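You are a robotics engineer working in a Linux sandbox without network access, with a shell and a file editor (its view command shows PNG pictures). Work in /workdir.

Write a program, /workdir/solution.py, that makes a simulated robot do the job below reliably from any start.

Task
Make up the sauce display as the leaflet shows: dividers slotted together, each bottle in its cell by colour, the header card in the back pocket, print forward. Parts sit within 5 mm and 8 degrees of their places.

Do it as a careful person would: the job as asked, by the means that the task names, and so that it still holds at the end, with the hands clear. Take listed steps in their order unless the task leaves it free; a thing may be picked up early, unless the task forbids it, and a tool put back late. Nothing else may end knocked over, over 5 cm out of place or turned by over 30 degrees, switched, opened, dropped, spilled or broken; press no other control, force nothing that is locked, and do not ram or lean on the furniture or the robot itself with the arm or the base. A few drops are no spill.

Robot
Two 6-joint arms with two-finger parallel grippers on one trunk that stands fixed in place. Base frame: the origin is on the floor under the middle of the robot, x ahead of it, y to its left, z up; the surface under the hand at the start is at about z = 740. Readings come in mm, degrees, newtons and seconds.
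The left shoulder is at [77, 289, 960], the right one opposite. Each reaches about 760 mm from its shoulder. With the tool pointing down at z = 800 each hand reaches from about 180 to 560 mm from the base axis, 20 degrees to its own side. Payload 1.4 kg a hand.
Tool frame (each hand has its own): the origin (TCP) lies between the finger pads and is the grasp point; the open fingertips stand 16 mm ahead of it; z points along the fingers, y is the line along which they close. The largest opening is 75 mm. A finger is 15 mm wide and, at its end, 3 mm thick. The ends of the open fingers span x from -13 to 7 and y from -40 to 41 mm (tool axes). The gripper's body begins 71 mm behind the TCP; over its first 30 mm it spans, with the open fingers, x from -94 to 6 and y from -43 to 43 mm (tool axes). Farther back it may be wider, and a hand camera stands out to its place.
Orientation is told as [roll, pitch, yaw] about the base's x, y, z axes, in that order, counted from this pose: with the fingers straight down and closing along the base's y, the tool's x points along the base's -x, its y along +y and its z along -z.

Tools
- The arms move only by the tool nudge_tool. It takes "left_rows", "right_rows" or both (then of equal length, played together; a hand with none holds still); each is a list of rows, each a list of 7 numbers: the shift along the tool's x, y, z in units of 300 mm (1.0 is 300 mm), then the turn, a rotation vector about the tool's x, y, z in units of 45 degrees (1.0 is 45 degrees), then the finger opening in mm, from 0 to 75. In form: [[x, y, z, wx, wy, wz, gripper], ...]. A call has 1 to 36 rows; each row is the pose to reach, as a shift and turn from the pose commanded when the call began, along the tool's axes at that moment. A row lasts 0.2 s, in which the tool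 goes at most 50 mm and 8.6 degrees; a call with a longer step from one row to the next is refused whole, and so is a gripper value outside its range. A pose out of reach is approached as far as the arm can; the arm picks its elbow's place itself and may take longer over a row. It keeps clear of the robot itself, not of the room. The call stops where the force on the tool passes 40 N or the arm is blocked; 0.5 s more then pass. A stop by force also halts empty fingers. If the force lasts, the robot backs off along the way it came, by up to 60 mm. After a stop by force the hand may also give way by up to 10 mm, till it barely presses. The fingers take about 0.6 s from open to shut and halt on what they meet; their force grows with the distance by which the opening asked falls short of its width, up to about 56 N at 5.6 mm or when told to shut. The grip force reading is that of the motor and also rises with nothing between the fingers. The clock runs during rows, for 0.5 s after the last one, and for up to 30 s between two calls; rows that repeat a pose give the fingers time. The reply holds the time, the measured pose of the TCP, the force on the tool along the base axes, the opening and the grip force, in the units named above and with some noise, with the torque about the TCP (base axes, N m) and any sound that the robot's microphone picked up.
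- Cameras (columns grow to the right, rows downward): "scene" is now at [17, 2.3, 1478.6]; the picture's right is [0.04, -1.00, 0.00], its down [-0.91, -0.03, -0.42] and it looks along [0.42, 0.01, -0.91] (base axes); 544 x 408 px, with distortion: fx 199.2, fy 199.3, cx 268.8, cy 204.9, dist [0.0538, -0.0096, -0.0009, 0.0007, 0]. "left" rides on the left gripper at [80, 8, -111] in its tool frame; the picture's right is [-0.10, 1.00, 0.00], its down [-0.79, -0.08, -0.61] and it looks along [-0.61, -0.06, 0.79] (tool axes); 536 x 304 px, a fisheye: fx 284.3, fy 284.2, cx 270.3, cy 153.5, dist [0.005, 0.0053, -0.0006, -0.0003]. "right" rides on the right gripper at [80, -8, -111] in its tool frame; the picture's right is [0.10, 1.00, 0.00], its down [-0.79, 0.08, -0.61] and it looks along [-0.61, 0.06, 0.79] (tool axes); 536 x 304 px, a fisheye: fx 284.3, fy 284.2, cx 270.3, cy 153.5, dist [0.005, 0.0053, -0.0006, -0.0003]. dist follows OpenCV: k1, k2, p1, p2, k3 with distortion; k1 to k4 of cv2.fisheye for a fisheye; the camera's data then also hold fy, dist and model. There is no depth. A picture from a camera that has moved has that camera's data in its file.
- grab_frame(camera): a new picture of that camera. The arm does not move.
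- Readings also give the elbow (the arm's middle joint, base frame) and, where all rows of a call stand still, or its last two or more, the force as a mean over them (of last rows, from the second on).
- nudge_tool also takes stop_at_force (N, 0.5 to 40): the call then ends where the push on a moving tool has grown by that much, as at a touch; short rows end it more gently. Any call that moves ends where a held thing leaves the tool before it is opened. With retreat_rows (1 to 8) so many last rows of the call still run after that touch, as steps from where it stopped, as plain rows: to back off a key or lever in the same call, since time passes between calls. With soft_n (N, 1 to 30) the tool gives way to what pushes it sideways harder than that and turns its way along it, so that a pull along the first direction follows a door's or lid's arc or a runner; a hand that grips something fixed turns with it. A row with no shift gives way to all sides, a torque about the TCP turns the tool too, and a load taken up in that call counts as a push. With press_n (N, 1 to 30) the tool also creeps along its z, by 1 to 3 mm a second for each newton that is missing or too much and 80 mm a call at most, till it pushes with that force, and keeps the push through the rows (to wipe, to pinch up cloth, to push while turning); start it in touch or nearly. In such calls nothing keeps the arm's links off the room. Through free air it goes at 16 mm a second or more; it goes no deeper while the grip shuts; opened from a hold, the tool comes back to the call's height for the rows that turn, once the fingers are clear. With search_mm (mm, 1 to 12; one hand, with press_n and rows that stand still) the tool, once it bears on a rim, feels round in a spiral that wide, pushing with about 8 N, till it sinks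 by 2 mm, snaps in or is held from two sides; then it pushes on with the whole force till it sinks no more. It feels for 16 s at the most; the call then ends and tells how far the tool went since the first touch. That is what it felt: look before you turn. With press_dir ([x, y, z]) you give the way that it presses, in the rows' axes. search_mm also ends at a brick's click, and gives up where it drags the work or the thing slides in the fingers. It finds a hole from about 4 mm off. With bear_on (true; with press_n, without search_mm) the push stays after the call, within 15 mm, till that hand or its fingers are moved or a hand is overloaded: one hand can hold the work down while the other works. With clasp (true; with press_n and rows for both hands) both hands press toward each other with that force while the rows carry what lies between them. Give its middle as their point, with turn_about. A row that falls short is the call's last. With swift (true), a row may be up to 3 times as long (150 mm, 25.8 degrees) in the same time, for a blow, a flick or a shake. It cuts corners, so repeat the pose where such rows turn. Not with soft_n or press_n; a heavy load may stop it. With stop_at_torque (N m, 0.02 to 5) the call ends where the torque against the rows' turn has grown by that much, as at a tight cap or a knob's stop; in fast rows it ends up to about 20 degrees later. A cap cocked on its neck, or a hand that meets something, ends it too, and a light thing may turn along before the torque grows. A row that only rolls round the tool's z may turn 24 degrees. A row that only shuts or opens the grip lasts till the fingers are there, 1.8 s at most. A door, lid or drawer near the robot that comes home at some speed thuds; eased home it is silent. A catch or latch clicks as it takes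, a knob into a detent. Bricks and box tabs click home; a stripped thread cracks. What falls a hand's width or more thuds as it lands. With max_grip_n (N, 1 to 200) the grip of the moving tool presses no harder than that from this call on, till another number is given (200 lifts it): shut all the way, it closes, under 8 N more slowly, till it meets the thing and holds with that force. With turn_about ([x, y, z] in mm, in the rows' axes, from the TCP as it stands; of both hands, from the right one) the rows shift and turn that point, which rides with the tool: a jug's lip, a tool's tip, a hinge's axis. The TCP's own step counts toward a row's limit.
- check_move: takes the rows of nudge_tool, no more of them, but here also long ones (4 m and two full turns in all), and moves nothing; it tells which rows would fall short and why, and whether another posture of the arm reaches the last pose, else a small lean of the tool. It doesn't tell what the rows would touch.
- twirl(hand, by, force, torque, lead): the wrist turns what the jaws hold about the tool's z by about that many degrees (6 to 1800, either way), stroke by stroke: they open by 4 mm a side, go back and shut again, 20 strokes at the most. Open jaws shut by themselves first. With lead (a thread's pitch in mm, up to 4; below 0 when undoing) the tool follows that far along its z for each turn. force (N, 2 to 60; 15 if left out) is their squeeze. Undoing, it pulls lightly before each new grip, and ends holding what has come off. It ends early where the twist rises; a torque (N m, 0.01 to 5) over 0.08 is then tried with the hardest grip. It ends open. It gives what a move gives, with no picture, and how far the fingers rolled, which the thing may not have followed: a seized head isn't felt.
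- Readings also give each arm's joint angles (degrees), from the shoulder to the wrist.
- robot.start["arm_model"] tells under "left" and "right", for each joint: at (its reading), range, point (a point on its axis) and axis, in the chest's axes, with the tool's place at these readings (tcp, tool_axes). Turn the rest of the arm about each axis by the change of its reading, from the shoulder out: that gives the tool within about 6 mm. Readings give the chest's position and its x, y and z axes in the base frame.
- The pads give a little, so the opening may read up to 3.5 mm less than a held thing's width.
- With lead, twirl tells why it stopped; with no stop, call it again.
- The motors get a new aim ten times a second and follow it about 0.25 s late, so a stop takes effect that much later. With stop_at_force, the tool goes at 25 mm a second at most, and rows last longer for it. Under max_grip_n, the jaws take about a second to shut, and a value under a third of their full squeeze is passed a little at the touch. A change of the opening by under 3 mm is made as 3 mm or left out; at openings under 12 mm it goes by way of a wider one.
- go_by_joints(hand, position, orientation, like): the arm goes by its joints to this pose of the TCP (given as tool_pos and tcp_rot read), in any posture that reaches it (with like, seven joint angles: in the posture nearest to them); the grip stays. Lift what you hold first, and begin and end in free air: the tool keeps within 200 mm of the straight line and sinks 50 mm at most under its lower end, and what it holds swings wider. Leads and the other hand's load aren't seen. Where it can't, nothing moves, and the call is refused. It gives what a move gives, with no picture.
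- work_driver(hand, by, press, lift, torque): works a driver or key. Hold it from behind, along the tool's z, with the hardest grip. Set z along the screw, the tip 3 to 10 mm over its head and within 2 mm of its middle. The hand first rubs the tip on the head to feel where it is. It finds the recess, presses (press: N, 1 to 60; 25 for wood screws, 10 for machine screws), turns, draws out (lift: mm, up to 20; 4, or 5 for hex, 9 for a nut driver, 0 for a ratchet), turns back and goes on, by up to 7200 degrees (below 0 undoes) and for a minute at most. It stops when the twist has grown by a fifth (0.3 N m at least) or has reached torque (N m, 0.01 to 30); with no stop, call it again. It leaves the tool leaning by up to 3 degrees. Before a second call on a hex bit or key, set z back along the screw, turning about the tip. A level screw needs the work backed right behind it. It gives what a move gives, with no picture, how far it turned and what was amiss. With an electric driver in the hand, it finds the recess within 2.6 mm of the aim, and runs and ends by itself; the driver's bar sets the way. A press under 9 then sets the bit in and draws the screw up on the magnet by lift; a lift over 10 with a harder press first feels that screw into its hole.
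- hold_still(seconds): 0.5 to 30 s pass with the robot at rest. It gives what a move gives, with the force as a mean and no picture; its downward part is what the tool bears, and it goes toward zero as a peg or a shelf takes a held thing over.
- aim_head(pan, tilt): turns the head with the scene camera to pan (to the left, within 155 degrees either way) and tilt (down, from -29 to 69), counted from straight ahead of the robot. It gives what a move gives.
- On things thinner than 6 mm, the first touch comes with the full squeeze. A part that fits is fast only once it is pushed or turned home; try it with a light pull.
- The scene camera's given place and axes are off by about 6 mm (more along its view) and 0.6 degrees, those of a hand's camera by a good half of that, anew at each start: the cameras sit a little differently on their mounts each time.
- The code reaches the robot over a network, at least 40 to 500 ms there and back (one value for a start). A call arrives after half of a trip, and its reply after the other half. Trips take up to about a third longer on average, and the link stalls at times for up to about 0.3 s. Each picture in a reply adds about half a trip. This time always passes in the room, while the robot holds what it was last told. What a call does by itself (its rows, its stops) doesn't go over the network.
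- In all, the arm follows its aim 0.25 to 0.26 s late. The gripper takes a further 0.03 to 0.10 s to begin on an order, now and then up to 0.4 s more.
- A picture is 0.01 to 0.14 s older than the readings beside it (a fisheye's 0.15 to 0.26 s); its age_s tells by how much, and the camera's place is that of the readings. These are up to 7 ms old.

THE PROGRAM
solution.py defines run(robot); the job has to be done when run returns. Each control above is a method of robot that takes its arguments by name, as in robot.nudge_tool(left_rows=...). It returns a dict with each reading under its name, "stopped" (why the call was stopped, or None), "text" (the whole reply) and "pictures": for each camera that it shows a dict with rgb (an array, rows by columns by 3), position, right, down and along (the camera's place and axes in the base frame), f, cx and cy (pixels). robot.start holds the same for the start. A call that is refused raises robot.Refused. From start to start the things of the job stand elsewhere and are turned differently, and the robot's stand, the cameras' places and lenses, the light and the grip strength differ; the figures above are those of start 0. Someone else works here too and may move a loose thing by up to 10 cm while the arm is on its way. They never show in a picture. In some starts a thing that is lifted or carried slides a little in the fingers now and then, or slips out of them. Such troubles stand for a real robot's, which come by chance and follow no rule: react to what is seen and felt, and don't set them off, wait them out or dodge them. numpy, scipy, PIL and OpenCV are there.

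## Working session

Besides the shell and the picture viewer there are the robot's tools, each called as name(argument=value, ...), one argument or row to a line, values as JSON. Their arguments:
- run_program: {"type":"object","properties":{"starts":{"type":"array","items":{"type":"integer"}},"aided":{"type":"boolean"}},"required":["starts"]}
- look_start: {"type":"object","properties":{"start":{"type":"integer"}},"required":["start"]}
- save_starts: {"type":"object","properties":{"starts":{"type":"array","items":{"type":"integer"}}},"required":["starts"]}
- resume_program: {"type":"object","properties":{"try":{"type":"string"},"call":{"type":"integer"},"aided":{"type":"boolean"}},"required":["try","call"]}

Start 0 reads:
clock: 0.0
left_tool_pos: [317.6, 105.0, 974.3]
left_tcp_rot: [-0.1, -0.3, -0.2]
left_wrist_force: [-0.1, 0.4, -0.8]
left_wrist_torque: [-0.03, 0.04, -0.02]
left_finger_gap: 74.9
left_gripper_force: 0.0
left_joint angles: [33.0, 19.0, 0.0, 83.6, 77.1, 90.1, 32.7]
left_elbow: [149.1, 242.0, 1210.0]
right_tool_pos: [260.8, -461.0, 1026.4]
right_tcp_rot: [-0.9, -0.1, -0.1]
right_wrist_force: [-0.3, 0.7, -0.1]
right_wrist_torque: [-0.01, 0.01, -0.02]
right_finger_gap: 74.9
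right_gripper_force: 0.0
right_joint angles: [-32.9, 4.8, 0.0, 89.0, 85.6, 90.7, -32.9]
right_elbow: [95.0, -323.0, 1223.1]
chest position: [-0.0, -0.2, 960.0]
chest axes: [[1.0, -0.0002, 0.0], [0.0002, 1.0, 0.0], [0.0, 0.0, 1.0]]
head pan, tilt: [2.0, 65.1]
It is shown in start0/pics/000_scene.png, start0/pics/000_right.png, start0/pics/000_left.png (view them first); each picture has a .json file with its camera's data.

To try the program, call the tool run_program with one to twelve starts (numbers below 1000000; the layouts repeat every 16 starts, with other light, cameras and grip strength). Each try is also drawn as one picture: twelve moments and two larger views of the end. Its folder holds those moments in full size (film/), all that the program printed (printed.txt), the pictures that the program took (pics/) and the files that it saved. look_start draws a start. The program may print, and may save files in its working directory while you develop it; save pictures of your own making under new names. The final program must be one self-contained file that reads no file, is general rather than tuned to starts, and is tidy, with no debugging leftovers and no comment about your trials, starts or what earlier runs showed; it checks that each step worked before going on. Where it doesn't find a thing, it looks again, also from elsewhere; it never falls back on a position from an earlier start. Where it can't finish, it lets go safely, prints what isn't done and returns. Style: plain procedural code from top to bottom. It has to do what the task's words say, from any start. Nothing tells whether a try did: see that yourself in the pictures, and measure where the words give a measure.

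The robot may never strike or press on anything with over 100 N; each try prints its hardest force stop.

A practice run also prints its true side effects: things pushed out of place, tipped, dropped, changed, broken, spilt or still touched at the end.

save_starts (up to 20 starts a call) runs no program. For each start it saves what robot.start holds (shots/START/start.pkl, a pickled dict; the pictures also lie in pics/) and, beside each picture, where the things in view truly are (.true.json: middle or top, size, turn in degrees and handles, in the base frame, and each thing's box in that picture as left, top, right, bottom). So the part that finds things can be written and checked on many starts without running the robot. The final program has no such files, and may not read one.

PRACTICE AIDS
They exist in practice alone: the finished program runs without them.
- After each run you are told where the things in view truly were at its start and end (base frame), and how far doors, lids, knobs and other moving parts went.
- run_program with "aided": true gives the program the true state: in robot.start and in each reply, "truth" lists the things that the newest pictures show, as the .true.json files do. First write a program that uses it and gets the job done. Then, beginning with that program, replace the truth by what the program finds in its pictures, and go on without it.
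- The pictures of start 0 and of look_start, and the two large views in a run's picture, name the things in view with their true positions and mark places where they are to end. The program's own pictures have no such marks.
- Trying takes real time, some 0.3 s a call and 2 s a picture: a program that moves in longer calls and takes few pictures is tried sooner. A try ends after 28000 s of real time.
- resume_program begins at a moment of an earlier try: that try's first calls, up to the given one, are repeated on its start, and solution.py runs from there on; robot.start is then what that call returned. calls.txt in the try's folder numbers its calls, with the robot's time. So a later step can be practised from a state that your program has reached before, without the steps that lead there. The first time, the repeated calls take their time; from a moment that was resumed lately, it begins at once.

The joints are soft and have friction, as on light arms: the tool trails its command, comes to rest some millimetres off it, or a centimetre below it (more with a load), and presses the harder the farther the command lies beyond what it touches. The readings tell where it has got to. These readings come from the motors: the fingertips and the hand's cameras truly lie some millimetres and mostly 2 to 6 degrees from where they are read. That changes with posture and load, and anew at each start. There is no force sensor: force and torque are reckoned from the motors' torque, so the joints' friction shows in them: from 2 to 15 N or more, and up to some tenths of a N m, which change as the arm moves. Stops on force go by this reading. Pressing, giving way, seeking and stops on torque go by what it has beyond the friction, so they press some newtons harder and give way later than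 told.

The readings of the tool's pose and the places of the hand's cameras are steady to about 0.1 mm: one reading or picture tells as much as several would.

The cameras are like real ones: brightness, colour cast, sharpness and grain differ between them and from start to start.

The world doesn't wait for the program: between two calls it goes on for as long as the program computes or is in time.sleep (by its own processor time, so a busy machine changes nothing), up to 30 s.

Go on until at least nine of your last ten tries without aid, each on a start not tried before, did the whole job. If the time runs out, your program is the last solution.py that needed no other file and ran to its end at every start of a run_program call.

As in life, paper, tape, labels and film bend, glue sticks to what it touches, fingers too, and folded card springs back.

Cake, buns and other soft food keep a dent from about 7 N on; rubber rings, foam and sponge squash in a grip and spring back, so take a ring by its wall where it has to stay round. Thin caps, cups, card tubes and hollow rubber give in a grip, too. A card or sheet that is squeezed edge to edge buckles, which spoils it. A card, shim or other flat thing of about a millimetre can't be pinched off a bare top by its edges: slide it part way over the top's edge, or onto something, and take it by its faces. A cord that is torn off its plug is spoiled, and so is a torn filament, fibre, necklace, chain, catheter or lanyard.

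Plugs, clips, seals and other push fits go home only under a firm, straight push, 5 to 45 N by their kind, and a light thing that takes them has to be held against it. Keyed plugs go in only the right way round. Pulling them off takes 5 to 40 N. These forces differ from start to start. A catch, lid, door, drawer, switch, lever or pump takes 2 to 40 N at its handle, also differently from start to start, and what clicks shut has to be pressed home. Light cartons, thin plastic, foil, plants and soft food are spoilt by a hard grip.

```bash
cd /workdir; ls -laR . | head -50; cat start0/pics/*.json; nproc; python3 -c "import cv2, scipy, numpy; print(cv2.__version__, scipy.__version__, numpy.__version__)"
```

```text
.:
total 16
drwxr-xr-x  4 agent agent 4096 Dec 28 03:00 .
drwxr-xr-x 22 root  root  4096 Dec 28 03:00 ..
drwxr-xr-x  2 agent agent 4096 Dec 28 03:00 pics
drwxr-xr-x  3 agent agent 4096 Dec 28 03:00 start0

./pics:
total 8
drwxr-xr-x 2 agent agent 4096 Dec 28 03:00 .
drwxr-xr-x 4 agent agent 4096 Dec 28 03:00 ..

./start0:
total 12
drwxr-xr-x 3 agent agent 4096 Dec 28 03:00 .
drwxr-xr-x 4 agent agent 4096 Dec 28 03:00 ..
drwxr-xr-x 2 agent agent 4096 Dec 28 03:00 pics

./start0/pics:
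total 764
drwxr-xr-x 2 agent agent   4096 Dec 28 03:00 .
drwxr-xr-x 3 agent agent   4096 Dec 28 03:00 ..
-rw-r--r-- 1 agent agent    271 Jan  1  1970 000_left.json
-rw-r--r-- 1 agent agent 257374 Jan  1  1970 000_left.png
-rw-r--r-- 1 agent agent    273 Jan  1  1970 000_right.json
-rw-r--r-- 1 agent agent 214612 Jan  1  1970 000_right.png
-rw-r--r-- 1 agent agent    271 Jan  1  1970 000_scene.json
-rw-r--r-- 1 agent agent 282995 Jan  1  1970 000_scene.png
{"position": [235.8, 113.9, 1084.7], "right": [0.1024, 0.9947, -0.0011], "down": [0.7837, -0.08, 0.6158], "along": [0.6125, -0.064, -0.7879], "f": 284.3, "cx": 270.3, "cy": 153.5, "fy": 284.2, "dist": [0.005, 0.0053, -0.0006, -0.0003], "model": "fisheye", "age_s": 0.192}{"position": [181.4, -467.1, 1136.9], "right": [-0.0955, 0.9953, -0.0162], "down": [0.786, 0.0855, 0.6122], "along": [0.6107, 0.0458, -0.7905], "f": 284.3, "cx": 270.3, "cy": 153.5, "fy": 284.2, "dist": [0.005, 0.0053, -0.0006, -0.0003], "model": "fisheye", "age_s": 0.216}{"position": [17.0, 2.3, 1478.6], "right": [0.0356, -0.9994, 0.0], "down": [-0.9062, -0.0322, -0.4216], "along": [0.4214, 0.015, -0.9068], "f": 199.2, "cx": 268.8, "cy": 204.9, "fy": 199.3, "dist": [0.0538, -0.0096, -0.0009, 0.0007, 0], "model": "radial", "age_s": 0.129}2
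4.12.0 1.16.1 2.3.5
```

View /workdir/start0/pics/000_scene.png

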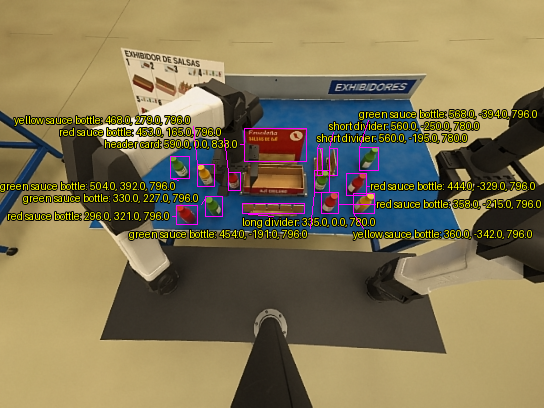

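View /workdir/start0/pics/000_right.png

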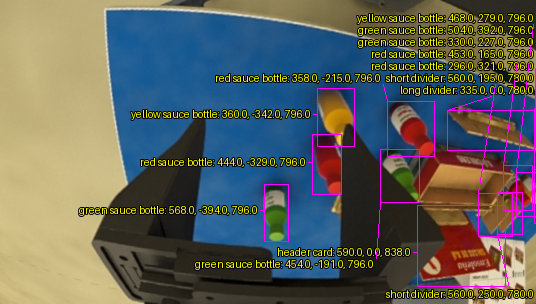

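View /workdir/start0/pics/000_left.png

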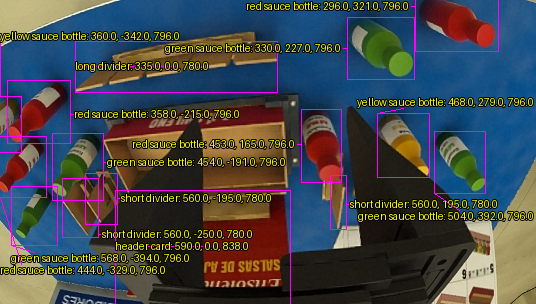

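save_starts(
  starts=[0,1,2,3,4,5,6,7,8,9,10,11,12,13,14,15],
)

```text
shots/0: start.pkl, pics/000_scene.true.json, pics/000_right.true.json, pics/000_left.true.json
shots/1: start.pkl, pics/000_scene.true.json, pics/000_right.true.json, pics/000_left.true.json
shots/2: start.pkl, pics/000_scene.true.json, pics/000_right.true.json, pics/000_left.true.json
shots/3: start.pkl, pics/000_scene.true.json, pics/000_right.true.json, pics/000_left.true.json
shots/4: start.pkl, pics/000_scene.true.json, pics/000_right.true.json, pics/000_left.true.json
shots/5: start.pkl, pics/000_scene.true.json, pics/000_right.true.json, pics/000_left.true.json
shots/6: start.pkl, pics/000_scene.true.json, pics/000_right.true.json, pics/000_left.true.json
shots/7: start.pkl, pics/000_scene.true.json, pics/000_right.true.json, pics/000_left.true.json
shots/8: start.pkl, pics/000_scene.true.json, pics/000_right.true.json, pics/000_left.true.json
shots/9: start.pkl, pics/000_scene.true.json, pics/000_right.true.json, pics/000_left.true.json
shots/10: start.pkl, pics/000_scene.true.json, pics/000_right.true.json, pics/000_left.true.json
shots/11: start.pkl, pics/000_scene.true.json, pics/000_right.true.json, pics/000_left.true.json
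shots/12: start.pkl, pics/000_scene.true.json, pics/000_right.true.json, pics/000_left.true.json
shots/13: start.pkl, pics/000_scene.true.json, pics/000_right.true.json, pics/000_left.true.json
shots/14: start.pkl, pics/000_scene.true.json, pics/000_right.true.json, pics/000_left.true.json
shots/15: start.pkl, pics/000_scene.true.json, pics/000_right.true.json, pics/000_left.true.json
```

look_start(
  start=1,
)

```text
clock: 0.0
left_tool_pos: [291.8, 161.8, 1010.3]
left_tcp_rot: [-0.4, -0.3, -0.2]
left_wrist_force: [-0.2, 0.3, 0.1]
left_wrist_torque: [0.03, -0.01, -0.03]
left_finger_gap: 75.0
left_gripper_force: 0.1
left_joint angles: [26.5, 7.9, 0.0, 89.2, 82.5, 89.7, 26.3]
left_elbow: [110.0, 274.8, 1221.0]
right_tool_pos: [290.0, -419.5, 970.7]
right_tcp_rot: [-0.6, -0.1, -0.2]
right_wrist_force: [0.6, 0.3, 0.4]
right_wrist_torque: [0.01, 0.02, -0.01]
right_finger_gap: 75.0
right_gripper_force: 0.1
right_joint angles: [-23.3, 5.6, 0.0, 100.8, 73.3, 90.5, -23.1]
right_elbow: [102.0, -317.9, 1223.0]
chest position: [-0.1, -0.1, 960.1]
chest axes: [[1.0, -0.0002, 0.0], [0.0002, 1.0, 0.0], [0.0, 0.0, 1.0]]
head pan, tilt: [5.4, 54.8]
pictures: runs/002_start1/pics/000_scene.png, runs/002_start1/pics/000_right.png, runs/002_start1/pics/000_left.png
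```

```bash
cd /workdir; ls -R shots/0 runs; cat shots/0/pics/000_scene.true.json; echo; python3 -c "
import pickle
s=pickle.load(open('shots/0/start.pkl','rb'))
for k,v in s.items():
    if k=='pictures':
        for c,p in v.items(): print(c,{a:(b.shape if a=='rgb' else b) for a,b in p.items()})
    else: print(k,':',v)
"
```

```text
runs:
002_start1

runs/002_start1:
pics

runs/002_start1/pics:
000_left.json
000_left.png
000_right.json
000_right.png
000_scene.json
000_scene.png

shots/0:
pics
start.pkl

shots/0/pics:
000_left.json
000_left.png
000_left.true.json
000_right.json
000_right.png
000_right.true.json
000_scene.json
000_scene.png
000_scene.true.json
{"time_s": 0.0, "things": [{"name": "long divider", "centre": [335.0, 0.0, 780.0], "size": [232.0, 3.0, 68.0], "yaw": -90.0, "tilt": 0, "foot_top_z": [746.0, 814.0], "box": [242, 203, 304, 213]}, {"name": "short divider", "centre": [560.0, 250.0, 780.0], "size": [90.0, 3.0, 68.0], "yaw": 0.0, "tilt": 0, "foot_top_z": [746.0, 814.0]}, {"name": "short divider", "centre": [560.0, 195.0, 780.0], "size": [90.0, 3.0, 68.0], "yaw": 0.0, "tilt": 0, "foot_top_z": [746.0, 814.0]}, {"name": "short divider", "centre": [560.0, -195.0, 780.0], "size": [90.0, 3.0, 68.0], "yaw": 0.0, "tilt": 0, "foot_top_z": [746.0, 814.0], "box": [317, 148, 322, 175]}, {"name": "short divider", "centre": [560.0, -250.0, 780.0], "size": [90.0, 3.0, 68.0], "yaw": 0.0, "tilt": 0, "foot_top_z": [746.0, 814.0], "box": [329, 148, 337, 175]}, {"name": "header card", "centre": [590.0, 0.0, 838.0], "size": [231.0, 3.0, 185.0], "yaw": -90.0, "tilt": 0, "foot_top_z": [746.0, 931.0], "box": [244, 128, 306, 161]}, {"name": "red sauce bottle", "centre": [296.0, 321.0, 796.0], "size": [41.0, 41.0, 112.0], "yaw": 138.0, "tilt": 0, "foot_top_z": [740.0, 852.0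], "box": [176, 205, 197, 224]}, {"name": "red sauce bottle", "centre": [453.0, 165.0, 796.0], "size": [41.0, 41.0, 112.0], "yaw": -80.0, "tilt": 0, "foot_top_z": [740.0, 852.0], "box": [228, 172, 240, 190]}, {"name": "green sauce bottle", "centre": [330.0, 227.0, 796.0], "size": [41.0, 41.0, 112.0], "yaw": 64.0, "tilt": 0, "foot_top_z": [740.0, 852.0], "box": [205, 196, 222, 216]}, {"name": "green sauce bottle", "centre": [504.0, 392.0, 796.0], "size": [41.0, 41.0, 112.0], "yaw": -19.0, "tilt": 0, "foot_top_z": [740.0, 852.0], "box": [170, 156, 189, 178]}, {"name": "yellow sauce bottle", "centre": [360.0, -342.0, 796.0], "size": [41.0, 41.0, 112.0], "yaw": 110.0, "tilt": 0, "foot_top_z": [740.0, 852.0], "box": [353, 193, 374, 213]}, {"name": "yellow sauce bottle", "centre": [468.0, 279.0, 796.0], "size": [41.0, 41.0, 112.0], "yaw": -118.0, "tilt": 0, "foot_top_z": [740.0, 852.0], "box": [197, 164, 214, 186]}, {"name": "green sauce bottle", "centre": [454.0, -191.0, 796.0], "size": [41.0, 41.0, 112.0], "yaw": -95.0, "tilt": 0, "foot_top_z": [740.0, 852.0], "box": [314, 170, 329, 192]}, {"name": "green sauce bottle", "centre": [568.0, -394.0, 796.0], "size": [41.0, 41.0, 112.0], "yaw": -22.0, "tilt": 0, "foot_top_z": [740.0, 852.0], "box": [359, 147, 378, 170]}, {"name": "red sauce bottle", "centre": [358.0, -215.0, 796.0], "size": [41.0, 41.0, 112.0], "yaw": -60.0, "tilt": 0, "foot_top_z": [740.0, 852.0], "box": [321, 192, 338, 213]}, {"name": "red sauce bottle", "centre": [444.0, -329.0, 796.0], "size": [41.0, 41.0, 112.0], "yaw": 129.0, "tilt": 0, "foot_top_z": [740.0, 852.0], "box": [346, 173, 366, 195]}]}
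stopped : None
text : clock: 0.0
left_tool_pos: [317.6, 105.0, 974.3]
left_tcp_rot: [-0.1, -0.3, -0.2]
left_wrist_force: [-0.1, 0.4, -0.8]
left_wrist_torque: [-0.03, 0.04, -0.02]
left_finger_gap: 74.9
left_gripper_force: 0.0
left_joint angles: [33.0, 19.0, 0.0, 83.6, 77.1, 90.1, 32.7]
left_elbow: [149.1, 242.0, 1210.0]
right_tool_pos: [260.8, -461.0, 1026.4]
right_tcp_rot: [-0.9, -0.1, -0.1]
right_wrist_force: [-0.3, 0.7, -0.1]
right_wrist_torque: [-0.01, 0.01, -0.02]
right_finger_gap: 74.9
right_gripper_force: 0.0
right_joint angles: [-32.9, 4.8, 0.0, 89.0, 85.6, 90.7, -32.9]
right_elbow: [95.0, -323.0, 1223.1]
chest position: [-0.0, -0.2, 960.0]
chest axes: [[1.0, -0.0002, 0.0], [0.0002, 1.0, 0.0], [0.0, 0.0, 1.0]]
head pan, tilt: [2.0, 65.1]
clock : 0.0
left_tool_pos : [317.6, 105.0, 974.3]
left_tcp_rot : [-0.1, -0.3, -0.2]
left_wrist_force : [-0.1, 0.4, -0.8]
left_wrist_torque : [-0.03, 0.04, -0.02]
left_finger_gap : 74.9
left_gripper_force : 0.0
left_joint angles : [33.0, 19.0, 0.0, 83.6, 77.1, 90.1, 32.7]
left_elbow : [149.1, 242.0, 1210.0]
right_tool_pos : [260.8, -461.0, 1026.4]
right_tcp_rot : [-0.9, -0.1, -0.1]
right_wrist_force : [-0.3, 0.7, -0.1]
right_wrist_torque : [-0.01, 0.01, -0.02]
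right_finger_gap : 74.9
right_gripper_force : 0.0
right_joint angles : [-32.9, 4.8, 0.0, 89.0, 85.6, 90.7, -32.9]
right_elbow : [95.0, -323.0, 1223.1]
chest position : [-0.0, -0.2, 960.0]
chest axes : [[1.0, -0.0002, 0.0], [0.0002, 1.0, 0.0], [0.0, 0.0, 1.0]]
head pan, tilt : [2.0, 65.1]
scene {'position': array([  17. ,    2.3, 1478.6]), 'right': array([ 0.0356, -0.9994,  0.    ]), 'down': array([-0.9062, -0.0322, -0.4216]), 'along': array([ 0.4214,  0.015 , -0.9068]), 'f': 199.2, 'cx': 268.8, 'cy': 204.9, 'fy': 199.3, 'dist': array([ 0.0538, -0.0096, -0.0009,  0.0007,  0.    ]), 'model': 'radial', 'age_s': 0.129, 'rgb': (408, 544, 3)}
right {'position': array([ 181.4, -467.1, 1136.9]), 'right': array([-0.0955,  0.9953, -0.0162]), 'down': array([0.786 , 0.0855, 0.6122]), 'along': array([ 0.6107,  0.0458, -0.7905]), 'f': 284.3, 'cx': 270.3, 'cy': 153.5, 'fy': 284.2, 'dist': array([ 0.005 ,  0.0053, -0.0006, -0.0003]), 'model': 'fisheye', 'age_s': 0.216, 'rgb': (304, 536, 3)}
left {'position': array([ 235.8,  113.9, 1084.7]), 'right': array([ 0.1024,  0.9947, -0.0011]), 'down': array([ 0.7837, -0.08  ,  0.6158]), 'along': array([ 0.6125, -0.064 , -0.7879]), 'f': 284.3, 'cx': 270.3, 'cy': 153.5, 'fy': 284.2, 'dist': array([ 0.005 ,  0.0053, -0.0006, -0.0003]), 'model': 'fisheye', 'age_s': 0.192, 'rgb': (304, 536, 3)}
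arm_model : {'left': {'at': [32.98, 18.99, 0.0, 83.63, 77.12, 90.1, 32.74], 'range': [[-148.0, 173.0], [-88.0, 118.0], [0.0, 0.0], [2.0, 175.0], [-88.0, 88.0], [2.0, 178.0], [-118.0, 118.0]], 'point': [[60.0, 300.0, -40.9], [76.8, 289.1, 0.0], [76.8, 289.1, 0.0], [148.8, 242.3, 249.6], [360.4, 105.1, 254.7], [393.8, 83.4, 180.8], [360.9, 104.9, 145.4]], 'axis': [[0.0, 0.0, -1.0], [0.5443, 0.8389, 0.0], [0.0, 0.0, 0.0], [0.5443, 0.8389, 0.0], [0.5443, 0.8389, 0.0], [0.8389, -0.5443, 0.0046], [-0.0048, 0.001, 1.0]], 'slides': [False, False, False, False, False, False, False], 'tcp': [317.5, 104.9, 14.2], 'tool_axes': [[-1.0, 0.0041, -0.0048], [0.0041, 1.0, -0.001], [0.0048, -0.001, -1.0]]}, 'right': {'at': [-32.94, 4.82, 0.0, 88.97, 85.64, 90.69, -32.89], 'range': [[-148.0, 173.0], [-88.0, 118.0], [0.0, 0.0], [2.0, 175.0], [-88.0, 88.0], [2.0, 178.0], [-118.0, 118.0]], 'point': [[60.0, -300.0, -40.9], [76.8, -310.9, 0.0], [76.8, -310.9, 0.0], [95.4, -322.9, 263.1], [303.9, -458.0, 306.7], [337.7, -479.9, 233.1], [304.6, -459.0, 197.4]], 'axis': [[0.0, 0.0, 1.0], [0.5438, 0.8392, 0.0], [0.0, 0.0, 0.0], [0.5438, 0.8392, 0.0], [0.5438, 0.8392, 0.0], [-0.8392, 0.5437, -0.0099], [0.0017, -0.0155, -0.9999]], 'slides': [False, False, False, False, False, False, False], 'tcp': [260.8, -461.0, 66.4], 'tool_axes': [[-1.0, 0.0009, -0.0018], [0.001, 0.9999, -0.0155], [0.0017, -0.0155, -0.9999]]}}
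```

View /workdir/runs/002_start1/pics/000_scene.png

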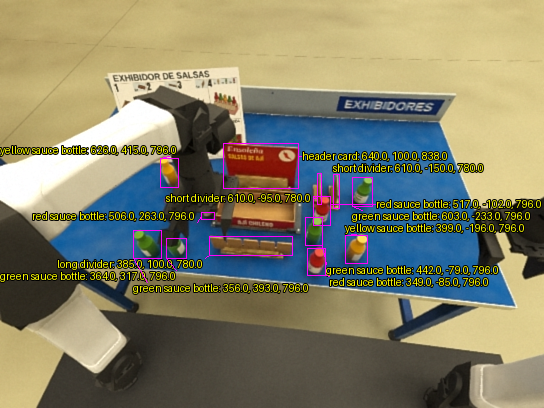

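```bash
cd /workdir; mkdir -p tmp; cat > up.py <<'E'
import sys,cv2
def up(path,out,box=None,s=3):
    im=cv2.imread(path)
    if box: im=im[box[1]:box[3],box[0]:box[2]]
    cv2.imwrite(out,cv2.resize(im,None,fx=s,fy=s,interpolation=cv2.INTER_CUBIC))
if __name__=='__main__':
    a=sys.argv
    up(a[1],a[2],list(map(int,a[4:8])) if len(a)>4 else None,float(a[3]))
E
python3 up.py shots/0/pics/000_scene.png tmp/a.png 5 110 40 400 240
python3 up.py shots/0/pics/000_left.png tmp/b.png 2.7
python3 - <<'E'
import json,pickle
for s in range(16):
    t={}
    for c in ['scene','left','right']:
        for x in json.load(open(f'shots/{s}/pics/000_{c}.true.json'))['things']:
            t[(x['name'],tuple(x['centre']))]=x
    st=pickle.load(open(f'shots/{s}/start.pkl','rb'))
    print(s,st['head pan, tilt'],st['left_tool_pos'],st['right_tool_pos'],st['chest position'])
    for k,x in sorted(t.items()):
        print('   ',x['name'],x['centre'],x['size'],x['yaw'])
E
```

```text
0 [2.0, 65.1] [317.6, 105.0, 974.3] [260.8, -461.0, 1026.4] [-0.0, -0.2, 960.0]
    green sauce bottle [330.0, 227.0, 796.0] [41.0, 41.0, 112.0] 64.0
    green sauce bottle [454.0, -191.0, 796.0] [41.0, 41.0, 112.0] -95.0
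    green sauce bottle [504.0, 392.0, 796.0] [41.0, 41.0, 112.0] -19.0
    green sauce bottle [568.0, -394.0, 796.0] [41.0, 41.0, 112.0] -22.0
    header card [590.0, 0.0, 838.0] [231.0, 3.0, 185.0] -90.0
    long divider [335.0, 0.0, 780.0] [232.0, 3.0, 68.0] -90.0
    red sauce bottle [296.0, 321.0, 796.0] [41.0, 41.0, 112.0] 138.0
    red sauce bottle [358.0, -215.0, 796.0] [41.0, 41.0, 112.0] -60.0
    red sauce bottle [444.0, -329.0, 796.0] [41.0, 41.0, 112.0] 129.0
    red sauce bottle [453.0, 165.0, 796.0] [41.0, 41.0, 112.0] -80.0
    short divider [560.0, -250.0, 780.0] [90.0, 3.0, 68.0] 0.0
    short divider [560.0, -195.0, 780.0] [90.0, 3.0, 68.0] 0.0
    short divider [560.0, 195.0, 780.0] [90.0, 3.0, 68.0] 0.0
    short divider [560.0, 250.0, 780.0] [90.0, 3.0, 68.0] 0.0
    yellow sauce bottle [360.0, -342.0, 796.0] [41.0, 41.0, 112.0] 110.0
    yellow sauce bottle [468.0, 279.0, 796.0] [41.0, 41.0, 112.0] -118.0
1 [5.4, 54.8] [291.8, 161.8, 1010.3] [290.0, -419.5, 970.7] [-0.1, -0.1, 960.1]
    green sauce bottle [356.0, 393.0, 796.0] [41.0, 41.0, 112.0] 178.0
    green sauce bottle [364.0, 317.0, 796.0] [41.0, 41.0, 112.0] 65.0
    green sauce bottle [442.0, -79.0, 796.0] [41.0, 41.0, 112.0] 85.0
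    green sauce bottle [603.0, -233.0, 796.0] [41.0, 41.0, 112.0] -145.0
    header card [640.0, 100.0, 838.0] [231.0, 3.0, 185.0] -90.0
    long divider [385.0, 100.0, 780.0] [232.0, 3.0, 68.0] -90.0
    red sauce bottle [349.0, -85.0, 796.0] [41.0, 41.0, 112.0] -168.0
    red sauce bottle [474.0, 348.0, 796.0] [41.0, 41.0, 112.0] -64.0
    red sauce bottle [506.0, 263.0, 796.0] [41.0, 41.0, 112.0] 13.0
    red sauce bottle [517.0, -102.0, 796.0] [41.0, 41.0, 112.0] -72.0
    short divider [610.0, -150.0, 780.0] [90.0, 3.0, 68.0] 0.0
    short divider [610.0, -95.0, 780.0] [90.0, 3.0, 68.0] 0.0
    short divider [610.0, 295.0, 780.0] [90.0, 3.0, 68.0] 0.0
    short divider [610.0, 350.0, 780.0] [90.0, 3.0, 68.0] 0.0
    yellow sauce bottle [399.0, -196.0, 796.0] [41.0, 41.0, 112.0] 3.0
    yellow sauce bottle [626.0, 415.0, 796.0] [41.0, 41.0, 112.0] 153.0
2 [-3.3, 61.9] [249.8, 477.1, 972.8] [274.8, -449.7, 972.5] [-0.1, -0.1, 960.0]
    green sauce bottle [360.0, 282.0, 796.0] [41.0, 41.0, 112.0] -66.0
    green sauce bottle [466.0, -124.0, 796.0] [41.0, 41.0, 112.0] -155.0
    green sauce bottle [521.0, -388.0, 796.0] [41.0, 41.0, 112.0] -145.0
    green sauce bottle [577.0, 353.0, 796.0] [41.0, 41.0, 112.0] 152.0
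    header card [640.0, 50.0, 838.0] [231.0, 3.0, 185.0] -90.0
    long divider [385.0, 50.0, 780.0] [232.0, 3.0, 68.0] -90.0
    red sauce bottle [383.0, 371.0, 796.0] [41.0, 41.0, 112.0] -83.0
    red sauce bottle [450.0, -297.0, 796.0] [41.0, 41.0, 112.0] 116.0
    red sauce bottle [468.0, 256.0, 796.0] [41.0, 41.0, 112.0] 14.0
    red sauce bottle [475.0, -205.0, 796.0] [41.0, 41.0, 112.0] -94.0
    short divider [610.0, -200.0, 780.0] [90.0, 3.0, 68.0] 0.0
    short divider [610.0, -145.0, 780.0] [90.0, 3.0, 68.0] 0.0
    short divider [610.0, 245.0, 780.0] [90.0, 3.0, 68.0] 0.0
    short divider [610.0, 300.0, 780.0] [90.0, 3.0, 68.0] 0.0
    yellow sauce bottle [365.0, -228.0, 796.0] [41.0, 41.0, 112.0] -146.0
    yellow sauce bottle [479.0, 370.0, 796.0] [41.0, 41.0, 112.0] -160.0
3 [9.8, 55.2] [279.9, 182.5, 1025.4] [318.4, -101.0, 974.2] [0.2, 0.0, 959.7]
    green sauce bottle [404.0, 256.0, 796.0] [41.0, 41.0, 112.0] 77.0
    green sauce bottle [459.0, 457.0, 796.0] [41.0, 41.0, 112.0] -17.0
    green sauce bottle [479.0, -307.0, 796.0] [41.0, 41.0, 112.0] 4.0
    green sauce bottle [500.0, -79.0, 796.0] [41.0, 41.0, 112.0] 88.0
    header card [640.0, 100.0, 838.0] [231.0, 3.0, 185.0] -90.0
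    long divider [385.0, 100.0, 780.0] [232.0, 3.0, 68.0] -90.0
    red sauce bottle [358.0, 383.0, 796.0] [41.0, 41.0, 112.0] -121.0
    red sauce bottle [390.0, -120.0, 796.0] [41.0, 41.0, 112.0] -98.0
    red sauce bottle [487.0, 266.0, 796.0] [41.0, 41.0, 112.0] -109.0
    red sauce bottle [534.0, -205.0, 796.0] [41.0, 41.0, 112.0] -21.0
    short divider [610.0, -150.0, 780.0] [90.0, 3.0, 68.0] 0.0
    short divider [610.0, -95.0, 780.0] [90.0, 3.0, 68.0] 0.0
    short divider [610.0, 295.0, 780.0] [90.0, 3.0, 68.0] 0.0
    short divider [610.0, 350.0, 780.0] [90.0, 3.0, 68.0] 0.0
    yellow sauce bottle [381.0, -260.0, 796.0] [41.0, 41.0, 112.0] 24.0
    yellow sauce bottle [501.0, 379.0, 796.0] [41.0, 41.0, 112.0] -45.0
4 [10.9, 49.4] [202.7, 519.4, 973.6] [303.4, -392.5, 970.3] [-0.1, -0.1, 959.8]
    green sauce bottle [329.0, 366.0, 796.0] [41.0, 41.0, 112.0] -92.0
    green sauce bottle [397.0, 529.0, 796.0] [41.0, 41.0, 112.0] -42.0
    green sauce bottle [449.0, -19.0, 796.0] [41.0, 41.0, 112.0] -61.0
    green sauce bottle [551.0, -208.0, 796.0] [41.0, 41.0, 112.0] 156.0
    header card [590.0, 150.0, 838.0] [231.0, 3.0, 185.0] -90.0
    long divider [335.0, 150.0, 780.0] [232.0, 3.0, 68.0] -90.0
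    red sauce bottle [350.0, -26.0, 796.0] [41.0, 41.0, 112.0] 40.0
    red sauce bottle [390.0, 418.0, 796.0] [41.0, 41.0, 112.0] -93.0
    red sauce bottle [439.0, 335.0, 796.0] [41.0, 41.0, 112.0] -42.0
    red sauce bottle [477.0, -173.0, 796.0] [41.0, 41.0, 112.0] -80.0
    short divider [560.0, -100.0, 780.0] [90.0, 3.0, 68.0] 0.0
    short divider [560.0, -45.0, 780.0] [90.0, 3.0, 68.0] 0.0
    short divider [560.0, 345.0, 780.0] [90.0, 3.0, 68.0] 0.0
    short divider [560.0, 400.0, 780.0] [90.0, 3.0, 68.0] 0.0
    yellow sauce bottle [365.0, -102.0, 796.0] [41.0, 41.0, 112.0] -44.0
    yellow sauce bottle [562.0, 467.0, 796.0] [41.0, 41.0, 112.0] -84.0
5 [10.7, 60.7] [312.9, 113.5, 974.0] [254.8, -477.6, 972.6] [0.0, -0.3, 959.8]
    green sauce bottle [380.0, 160.0, 796.0] [41.0, 41.0, 112.0] 133.0
    green sauce bottle [420.0, 296.0, 796.0] [41.0, 41.0, 112.0] 122.0
    green sauce bottle [515.0, -202.0, 796.0] [41.0, 41.0, 112.0] -50.0
    green sauce bottle [613.0, -308.0, 796.0] [41.0, 41.0, 112.0] -174.0
    header card [640.0, 0.0, 838.0] [231.0, 3.0, 185.0] -90.0
    long divider [385.0, 0.0, 780.0] [232.0, 3.0, 68.0] -90.0
    red sauce bottle [345.0, 232.0, 796.0] [41.0, 41.0, 112.0] 69.0
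    red sauce bottle [386.0, -187.0, 796.0] [41.0, 41.0, 112.0] -77.0
    red sauce bottle [487.0, 163.0, 796.0] [41.0, 41.0, 112.0] -155.0
    red sauce bottle [511.0, -314.0, 796.0] [41.0, 41.0, 112.0] -103.0
    short divider [610.0, -250.0, 780.0] [90.0, 3.0, 68.0] 0.0
    short divider [610.0, -195.0, 780.0] [90.0, 3.0, 68.0] 0.0
    short divider [610.0, 195.0, 780.0] [90.0, 3.0, 68.0] 0.0
    short divider [610.0, 250.0, 780.0] [90.0, 3.0, 68.0] 0.0
    yellow sauce bottle [415.0, -309.0, 796.0] [41.0, 41.0, 112.0] -175.0
    yellow sauce bottle [515.0, 304.0, 796.0] [41.0, 41.0, 112.0] -47.0
6 [4.1, 59.8] [262.3, 464.6, 998.0] [262.1, -459.2, 1005.8] [0.0, -0.0, 960.1]
    green sauce bottle [467.0, 169.0, 796.0] [41.0, 41.0, 112.0] -64.0
    green sauce bottle [522.0, -366.0, 796.0] [41.0, 41.0, 112.0] -136.0
    green sauce bottle [530.0, -181.0, 796.0] [41.0, 41.0, 112.0] -136.0
    green sauce bottle [534.0, 402.0, 796.0] [41.0, 41.0, 112.0] -70.0
    header card [690.0, 0.0, 838.0] [231.0, 3.0, 185.0] -90.0
    long divider [435.0, 0.0, 780.0] [232.0, 3.0, 68.0] -90.0
    red sauce bottle [394.0, 303.0, 796.0] [41.0, 41.0, 112.0] 53.0
    red sauce bottle [418.0, -226.0, 796.0] [41.0, 41.0, 112.0] -121.0
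    red sauce bottle [517.0, -302.0, 796.0] [41.0, 41.0, 112.0] 90.0
    red sauce bottle [533.0, 164.0, 796.0] [41.0, 41.0, 112.0] -80.0
    short divider [660.0, -250.0, 780.0] [90.0, 3.0, 68.0] 0.0
    short divider [660.0, -195.0, 780.0] [90.0, 3.0, 68.0] 0.0
    short divider [660.0, 195.0, 780.0] [90.0, 3.0, 68.0] 0.0
    short divider [660.0, 250.0, 780.0] [90.0, 3.0, 68.0] 0.0
    yellow sauce bottle [393.0, -307.0, 796.0] [41.0, 41.0, 112.0] 13.0
    yellow sauce bottle [523.0, 241.0, 796.0] [41.0, 41.0, 112.0] -94.0
7 [-7.1, 51.7] [263.3, 461.2, 972.3] [261.6, -464.6, 996.9] [0.0, 0.1, 960.0]
    green sauce bottle [379.0, 212.0, 796.0] [41.0, 41.0, 112.0] 164.0
    green sauce bottle [450.0, -199.0, 796.0] [41.0, 41.0, 112.0] 167.0
    green sauce bottle [499.0, -361.0, 796.0] [41.0, 41.0, 112.0] -31.0
    green sauce bottle [556.0, 343.0, 796.0] [41.0, 41.0, 112.0] -29.0
    header card [640.0, 0.0, 838.0] [231.0, 3.0, 185.0] -90.0
    long divider [385.0, 0.0, 780.0] [232.0, 3.0, 68.0] -90.0
    red sauce bottle [311.0, -83.0, 796.0] [41.0, 41.0, 112.0] -67.0
    red sauce bottle [346.0, 291.0, 796.0] [41.0, 41.0, 112.0] -99.0
    red sauce bottle [483.0, 201.0, 796.0] [41.0, 41.0, 112.0] 29.0
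    red sauce bottle [505.0, -262.0, 796.0] [41.0, 41.0, 112.0] -94.0
    short divider [610.0, -250.0, 780.0] [90.0, 3.0, 68.0] 0.0
    short divider [610.0, -195.0, 780.0] [90.0, 3.0, 68.0] 0.0
    short divider [610.0, 195.0, 780.0] [90.0, 3.0, 68.0] 0.0
    short divider [610.0, 250.0, 780.0] [90.0, 3.0, 68.0] 0.0
    yellow sauce bottle [419.0, -278.0, 796.0] [41.0, 41.0, 112.0] 178.0
    yellow sauce bottle [456.0, 293.0, 796.0] [41.0, 41.0, 112.0] -112.0
8 [20.5, 58.1] [342.1, 334.6, 973.9] [302.6, -390.8, 972.5] [-0.3, 0.1, 959.9]
    green sauce bottle [362.0, 508.0, 796.0] [41.0, 41.0, 112.0] 126.0
    green sauce bottle [452.0, 324.0, 796.0] [41.0, 41.0, 112.0] 87.0
    green sauce bottle [498.0, -44.0, 796.0] [41.0, 41.0, 112.0] -87.0
    green sauce bottle [581.0, -256.0, 796.0] [41.0, 41.0, 112.0] 121.0
    header card [640.0, 150.0, 838.0] [231.0, 3.0, 185.0] -90.0
    long divider [385.0, 150.0, 780.0] [232.0, 3.0, 68.0] -90.0
    red sauce bottle [341.0, 59.0, 796.0] [41.0, 41.0, 112.0] 158.0
    red sauce bottle [381.0, -57.0, 796.0] [41.0, 41.0, 112.0] -62.0
    red sauce bottle [457.0, 403.0, 796.0] [41.0, 41.0, 112.0] 33.0
    red sauce bottle [522.0, 357.0, 796.0] [41.0, 41.0, 112.0] -2.0
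    short divider [610.0, -100.0, 780.0] [90.0, 3.0, 68.0] 0.0
    short divider [610.0, -45.0, 780.0] [90.0, 3.0, 68.0] 0.0
    short divider [610.0, 345.0, 780.0] [90.0, 3.0, 68.0] 0.0
    short divider [610.0, 400.0, 780.0] [90.0, 3.0, 68.0] 0.0
    yellow sauce bottle [361.0, -152.0, 796.0] [41.0, 41.0, 112.0] 150.0
    yellow sauce bottle [630.0, 498.0, 796.0] [41.0, 41.0, 112.0] -121.0
9 [-4.3, 54.7] [285.9, 425.8, 971.7] [233.3, -497.9, 973.5] [0.0, 0.1, 960.0]
    green sauce bottle [351.0, 147.0, 796.0] [41.0, 41.0, 112.0] 131.0
    green sauce bottle [406.0, 244.0, 796.0] [41.0, 41.0, 112.0] 118.0
    green sauce bottle [485.0, -256.0, 796.0] [41.0, 41.0, 112.0] -57.0
    green sauce bottle [591.0, -354.0, 796.0] [41.0, 41.0, 112.0] -120.0
    header card [640.0, -50.0, 838.0] [231.0, 3.0, 185.0] -90.0
    long divider [385.0, -50.0, 780.0] [232.0, 3.0, 68.0] -90.0
    red sauce bottle [395.0, -239.0, 796.0] [41.0, 41.0, 112.0] -179.0
    red sauce bottle [421.0, -327.0, 796.0] [41.0, 41.0, 112.0] -104.0
    red sauce bottle [447.0, 126.0, 796.0] [41.0, 41.0, 112.0] -101.0
    red sauce bottle [521.0, 143.0, 796.0] [41.0, 41.0, 112.0] 114.0
    short divider [610.0, -300.0, 780.0] [90.0, 3.0, 68.0] 0.0
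    short divider [610.0, -245.0, 780.0] [90.0, 3.0, 68.0] 0.0
    short divider [610.0, 145.0, 780.0] [90.0, 3.0, 68.0] 0.0
    short divider [610.0, 200.0, 780.0] [90.0, 3.0, 68.0] 0.0
    yellow sauce bottle [456.0, -406.0, 796.0] [41.0, 41.0, 112.0] 62.0
    yellow sauce bottle [548.0, 239.0, 796.0] [41.0, 41.0, 112.0] -91.0
10 [10.3, 61.5] [281.4, 278.0, 1001.6] [303.7, -386.7, 971.1] [0.1, 0.1, 959.9]
    green sauce bottle [305.0, 321.0, 796.0] [41.0, 41.0, 112.0] 55.0
    green sauce bottle [418.0, 521.0, 796.0] [41.0, 41.0, 112.0] 12.0
    green sauce bottle [455.0, -31.0, 796.0] [41.0, 41.0, 112.0] 168.0
    green sauce bottle [523.0, -214.0, 796.0] [41.0, 41.0, 112.0] -151.0
    header card [590.0, 150.0, 838.0] [231.0, 3.0, 185.0] -90.0
    long divider [335.0, 150.0, 780.0] [232.0, 3.0, 68.0] -90.0
    red sauce bottle [313.0, 437.0, 796.0] [41.0, 41.0, 112.0] -55.0
    red sauce bottle [318.0, -11.0, 796.0] [41.0, 41.0, 112.0] 92.0
    red sauce bottle [449.0, 333.0, 796.0] [41.0, 41.0, 112.0] 177.0
    red sauce bottle [461.0, -121.0, 796.0] [41.0, 41.0, 112.0] 107.0
    short divider [560.0, -100.0, 780.0] [90.0, 3.0, 68.0] 0.0
    short divider [560.0, -45.0, 780.0] [90.0, 3.0, 68.0] 0.0
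    short divider [560.0, 345.0, 780.0] [90.0, 3.0, 68.0] 0.0
    short divider [560.0, 400.0, 780.0] [90.0, 3.0, 68.0] 0.0
    yellow sauce bottle [353.0, -114.0, 796.0] [41.0, 41.0, 112.0] -117.0
    yellow sauce bottle [470.0, 427.0, 796.0] [41.0, 41.0, 112.0] -69.0
11 [-4.8, 57.9] [269.0, 457.2, 972.8] [365.3, -205.5, 973.7] [-0.1, 0.1, 960.2]
    green sauce bottle [359.0, -369.0, 796.0] [41.0, 41.0, 112.0] 157.0
    green sauce bottle [371.0, 162.0, 796.0] [41.0, 41.0, 112.0] 129.0
    green sauce bottle [379.0, 244.0, 796.0] [41.0, 41.0, 112.0] -91.0
    green sauce bottle [470.0, -172.0, 796.0] [41.0, 41.0, 112.0] -104.0
    header card [640.0, 0.0, 838.0] [231.0, 3.0, 185.0] -90.0
    long divider [385.0, 0.0, 780.0] [232.0, 3.0, 68.0] -90.0
    red sauce bottle [362.0, -186.0, 796.0] [41.0, 41.0, 112.0] 52.0
    red sauce bottle [449.0, 292.0, 796.0] [41.0, 41.0, 112.0] -116.0
    red sauce bottle [486.0, -283.0, 796.0] [41.0, 41.0, 112.0] 84.0
    red sauce bottle [525.0, 201.0, 796.0] [41.0, 41.0, 112.0] 114.0
    short divider [610.0, -250.0, 780.0] [90.0, 3.0, 68.0] 0.0
    short divider [610.0, -195.0, 780.0] [90.0, 3.0, 68.0] 0.0
    short divider [610.0, 195.0, 780.0] [90.0, 3.0, 68.0] 0.0
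    short divider [610.0, 250.0, 780.0] [90.0, 3.0, 68.0] 0.0
    yellow sauce bottle [409.0, -287.0, 796.0] [41.0, 41.0, 112.0] 131.0
    yellow sauce bottle [538.0, 345.0, 796.0] [41.0, 41.0, 112.0] -158.0
12 [2.2, 57.1] [314.2, 110.2, 974.3] [296.3, -154.7, 974.5] [-0.0, -0.2, 960.0]
    green sauce bottle [376.0, 130.0, 796.0] [41.0, 41.0, 112.0] -168.0
    green sauce bottle [410.0, 376.0, 796.0] [41.0, 41.0, 112.0] 33.0
    green sauce bottle [471.0, -183.0, 796.0] [41.0, 41.0, 112.0] -66.0
    green sauce bottle [642.0, -310.0, 796.0] [41.0, 41.0, 112.0] 35.0
    header card [590.0, 0.0, 838.0] [231.0, 3.0, 185.0] -90.0
    long divider [335.0, 0.0, 780.0] [232.0, 3.0, 68.0] -90.0
    red sauce bottle [336.0, 303.0, 796.0] [41.0, 41.0, 112.0] 122.0
    red sauce bottle [338.0, -180.0, 796.0] [41.0, 41.0, 112.0] 35.0
    red sauce bottle [398.0, -298.0, 796.0] [41.0, 41.0, 112.0] -86.0
    red sauce bottle [476.0, 177.0, 796.0] [41.0, 41.0, 112.0] -95.0
    short divider [560.0, -250.0, 780.0] [90.0, 3.0, 68.0] 0.0
    short divider [560.0, -195.0, 780.0] [90.0, 3.0, 68.0] 0.0
    short divider [560.0, 195.0, 780.0] [90.0, 3.0, 68.0] 0.0
    short divider [560.0, 250.0, 780.0] [90.0, 3.0, 68.0] 0.0
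    yellow sauce bottle [424.0, 292.0, 796.0] [41.0, 41.0, 112.0] -112.0
    yellow sauce bottle [465.0, -341.0, 796.0] [41.0, 41.0, 112.0] 121.0
13 [1.2, 55.6] [261.2, 465.1, 971.5] [307.9, -127.9, 997.6] [-0.2, 0.2, 960.0]
    green sauce bottle [374.0, 199.0, 796.0] [41.0, 41.0, 112.0] -141.0
    green sauce bottle [422.0, 362.0, 796.0] [41.0, 41.0, 112.0] -101.0
    green sauce bottle [485.0, -171.0, 796.0] [41.0, 41.0, 112.0] -85.0
    green sauce bottle [491.0, -406.0, 796.0] [41.0, 41.0, 112.0] 13.0
    header card [640.0, 0.0, 838.0] [231.0, 3.0, 185.0] -90.0
    long divider [385.0, 0.0, 780.0] [232.0, 3.0, 68.0] -90.0
    red sauce bottle [355.0, -159.0, 796.0] [41.0, 41.0, 112.0] -31.0
    red sauce bottle [374.0, -241.0, 796.0] [41.0, 41.0, 112.0] 52.0
    red sauce bottle [408.0, 270.0, 796.0] [41.0, 41.0, 112.0] -163.0
    red sauce bottle [520.0, 235.0, 796.0] [41.0, 41.0, 112.0] -122.0
    short divider [610.0, -250.0, 780.0] [90.0, 3.0, 68.0] 0.0
    short divider [610.0, -195.0, 780.0] [90.0, 3.0, 68.0] 0.0
    short divider [610.0, 195.0, 780.0] [90.0, 3.0, 68.0] 0.0
    short divider [610.0, 250.0, 780.0] [90.0, 3.0, 68.0] 0.0
    yellow sauce bottle [384.0, -320.0, 796.0] [41.0, 41.0, 112.0] -159.0
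    yellow sauce bottle [589.0, 333.0, 796.0] [41.0, 41.0, 112.0] -117.0
14 [-1.2, 57.3] [273.8, 446.3, 1014.1] [360.4, -222.3, 973.7] [0.2, 0.0, 960.0]
    green sauce bottle [420.0, 175.0, 796.0] [41.0, 41.0, 112.0] -178.0
    green sauce bottle [502.0, 337.0, 796.0] [41.0, 41.0, 112.0] -56.0
    green sauce bottle [528.0, -246.0, 796.0] [41.0, 41.0, 112.0] 159.0
    green sauce bottle [540.0, -408.0, 796.0] [41.0, 41.0, 112.0] -94.0
    header card [690.0, -50.0, 838.0] [231.0, 3.0, 185.0] -90.0
    long divider [435.0, -50.0, 780.0] [232.0, 3.0, 68.0] -90.0
    red sauce bottle [410.0, -224.0, 796.0] [41.0, 41.0, 112.0] -112.0
    red sauce bottle [429.0, 293.0, 796.0] [41.0, 41.0, 112.0] 71.0
    red sauce bottle [520.0, 144.0, 796.0] [41.0, 41.0, 112.0] -109.0
    red sauce bottle [531.0, -326.0, 796.0] [41.0, 41.0, 112.0] 102.0
    short divider [660.0, -300.0, 780.0] [90.0, 3.0, 68.0] 0.0
    short divider [660.0, -245.0, 780.0] [90.0, 3.0, 68.0] 0.0
    short divider [660.0, 145.0, 780.0] [90.0, 3.0, 68.0] 0.0
    short divider [660.0, 200.0, 780.0] [90.0, 3.0, 68.0] 0.0
    yellow sauce bottle [389.0, -361.0, 796.0] [41.0, 41.0, 112.0] 92.0
    yellow sauce bottle [696.0, 275.0, 796.0] [41.0, 41.0, 112.0] 74.0
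15 [16.5, 56.1] [309.0, 245.1, 1005.8] [287.1, -420.2, 972.5] [-0.0, 0.2, 960.2]
    green sauce bottle [367.0, 257.0, 796.0] [41.0, 41.0, 112.0] 14.0
    green sauce bottle [387.0, 347.0, 796.0] [41.0, 41.0, 112.0] 59.0
    green sauce bottle [430.0, -73.0, 796.0] [41.0, 41.0, 112.0] -69.0
    green sauce bottle [568.0, -236.0, 796.0] [41.0, 41.0, 112.0] -85.0
    header card [590.0, 100.0, 838.0] [231.0, 3.0, 185.0] -90.0
    long divider [335.0, 100.0, 780.0] [232.0, 3.0, 68.0] -90.0
    red sauce bottle [320.0, 343.0, 796.0] [41.0, 41.0, 112.0] 96.0
    red sauce bottle [338.0, -99.0, 796.0] [41.0, 41.0, 112.0] -114.0
    red sauce bottle [466.0, 311.0, 796.0] [41.0, 41.0, 112.0] -103.0
    red sauce bottle [474.0, -146.0, 796.0] [41.0, 41.0, 112.0] -83.0
    short divider [560.0, -150.0, 780.0] [90.0, 3.0, 68.0] 0.0
    short divider [560.0, -95.0, 780.0] [90.0, 3.0, 68.0] 0.0
    short divider [560.0, 295.0, 780.0] [90.0, 3.0, 68.0] 0.0
    short divider [560.0, 350.0, 780.0] [90.0, 3.0, 68.0] 0.0
    yellow sauce bottle [328.0, -167.0, 796.0] [41.0, 41.0, 112.0] -100.0
    yellow sauce bottle [340.0, 419.0, 796.0] [41.0, 41.0, 112.0] 135.0
```

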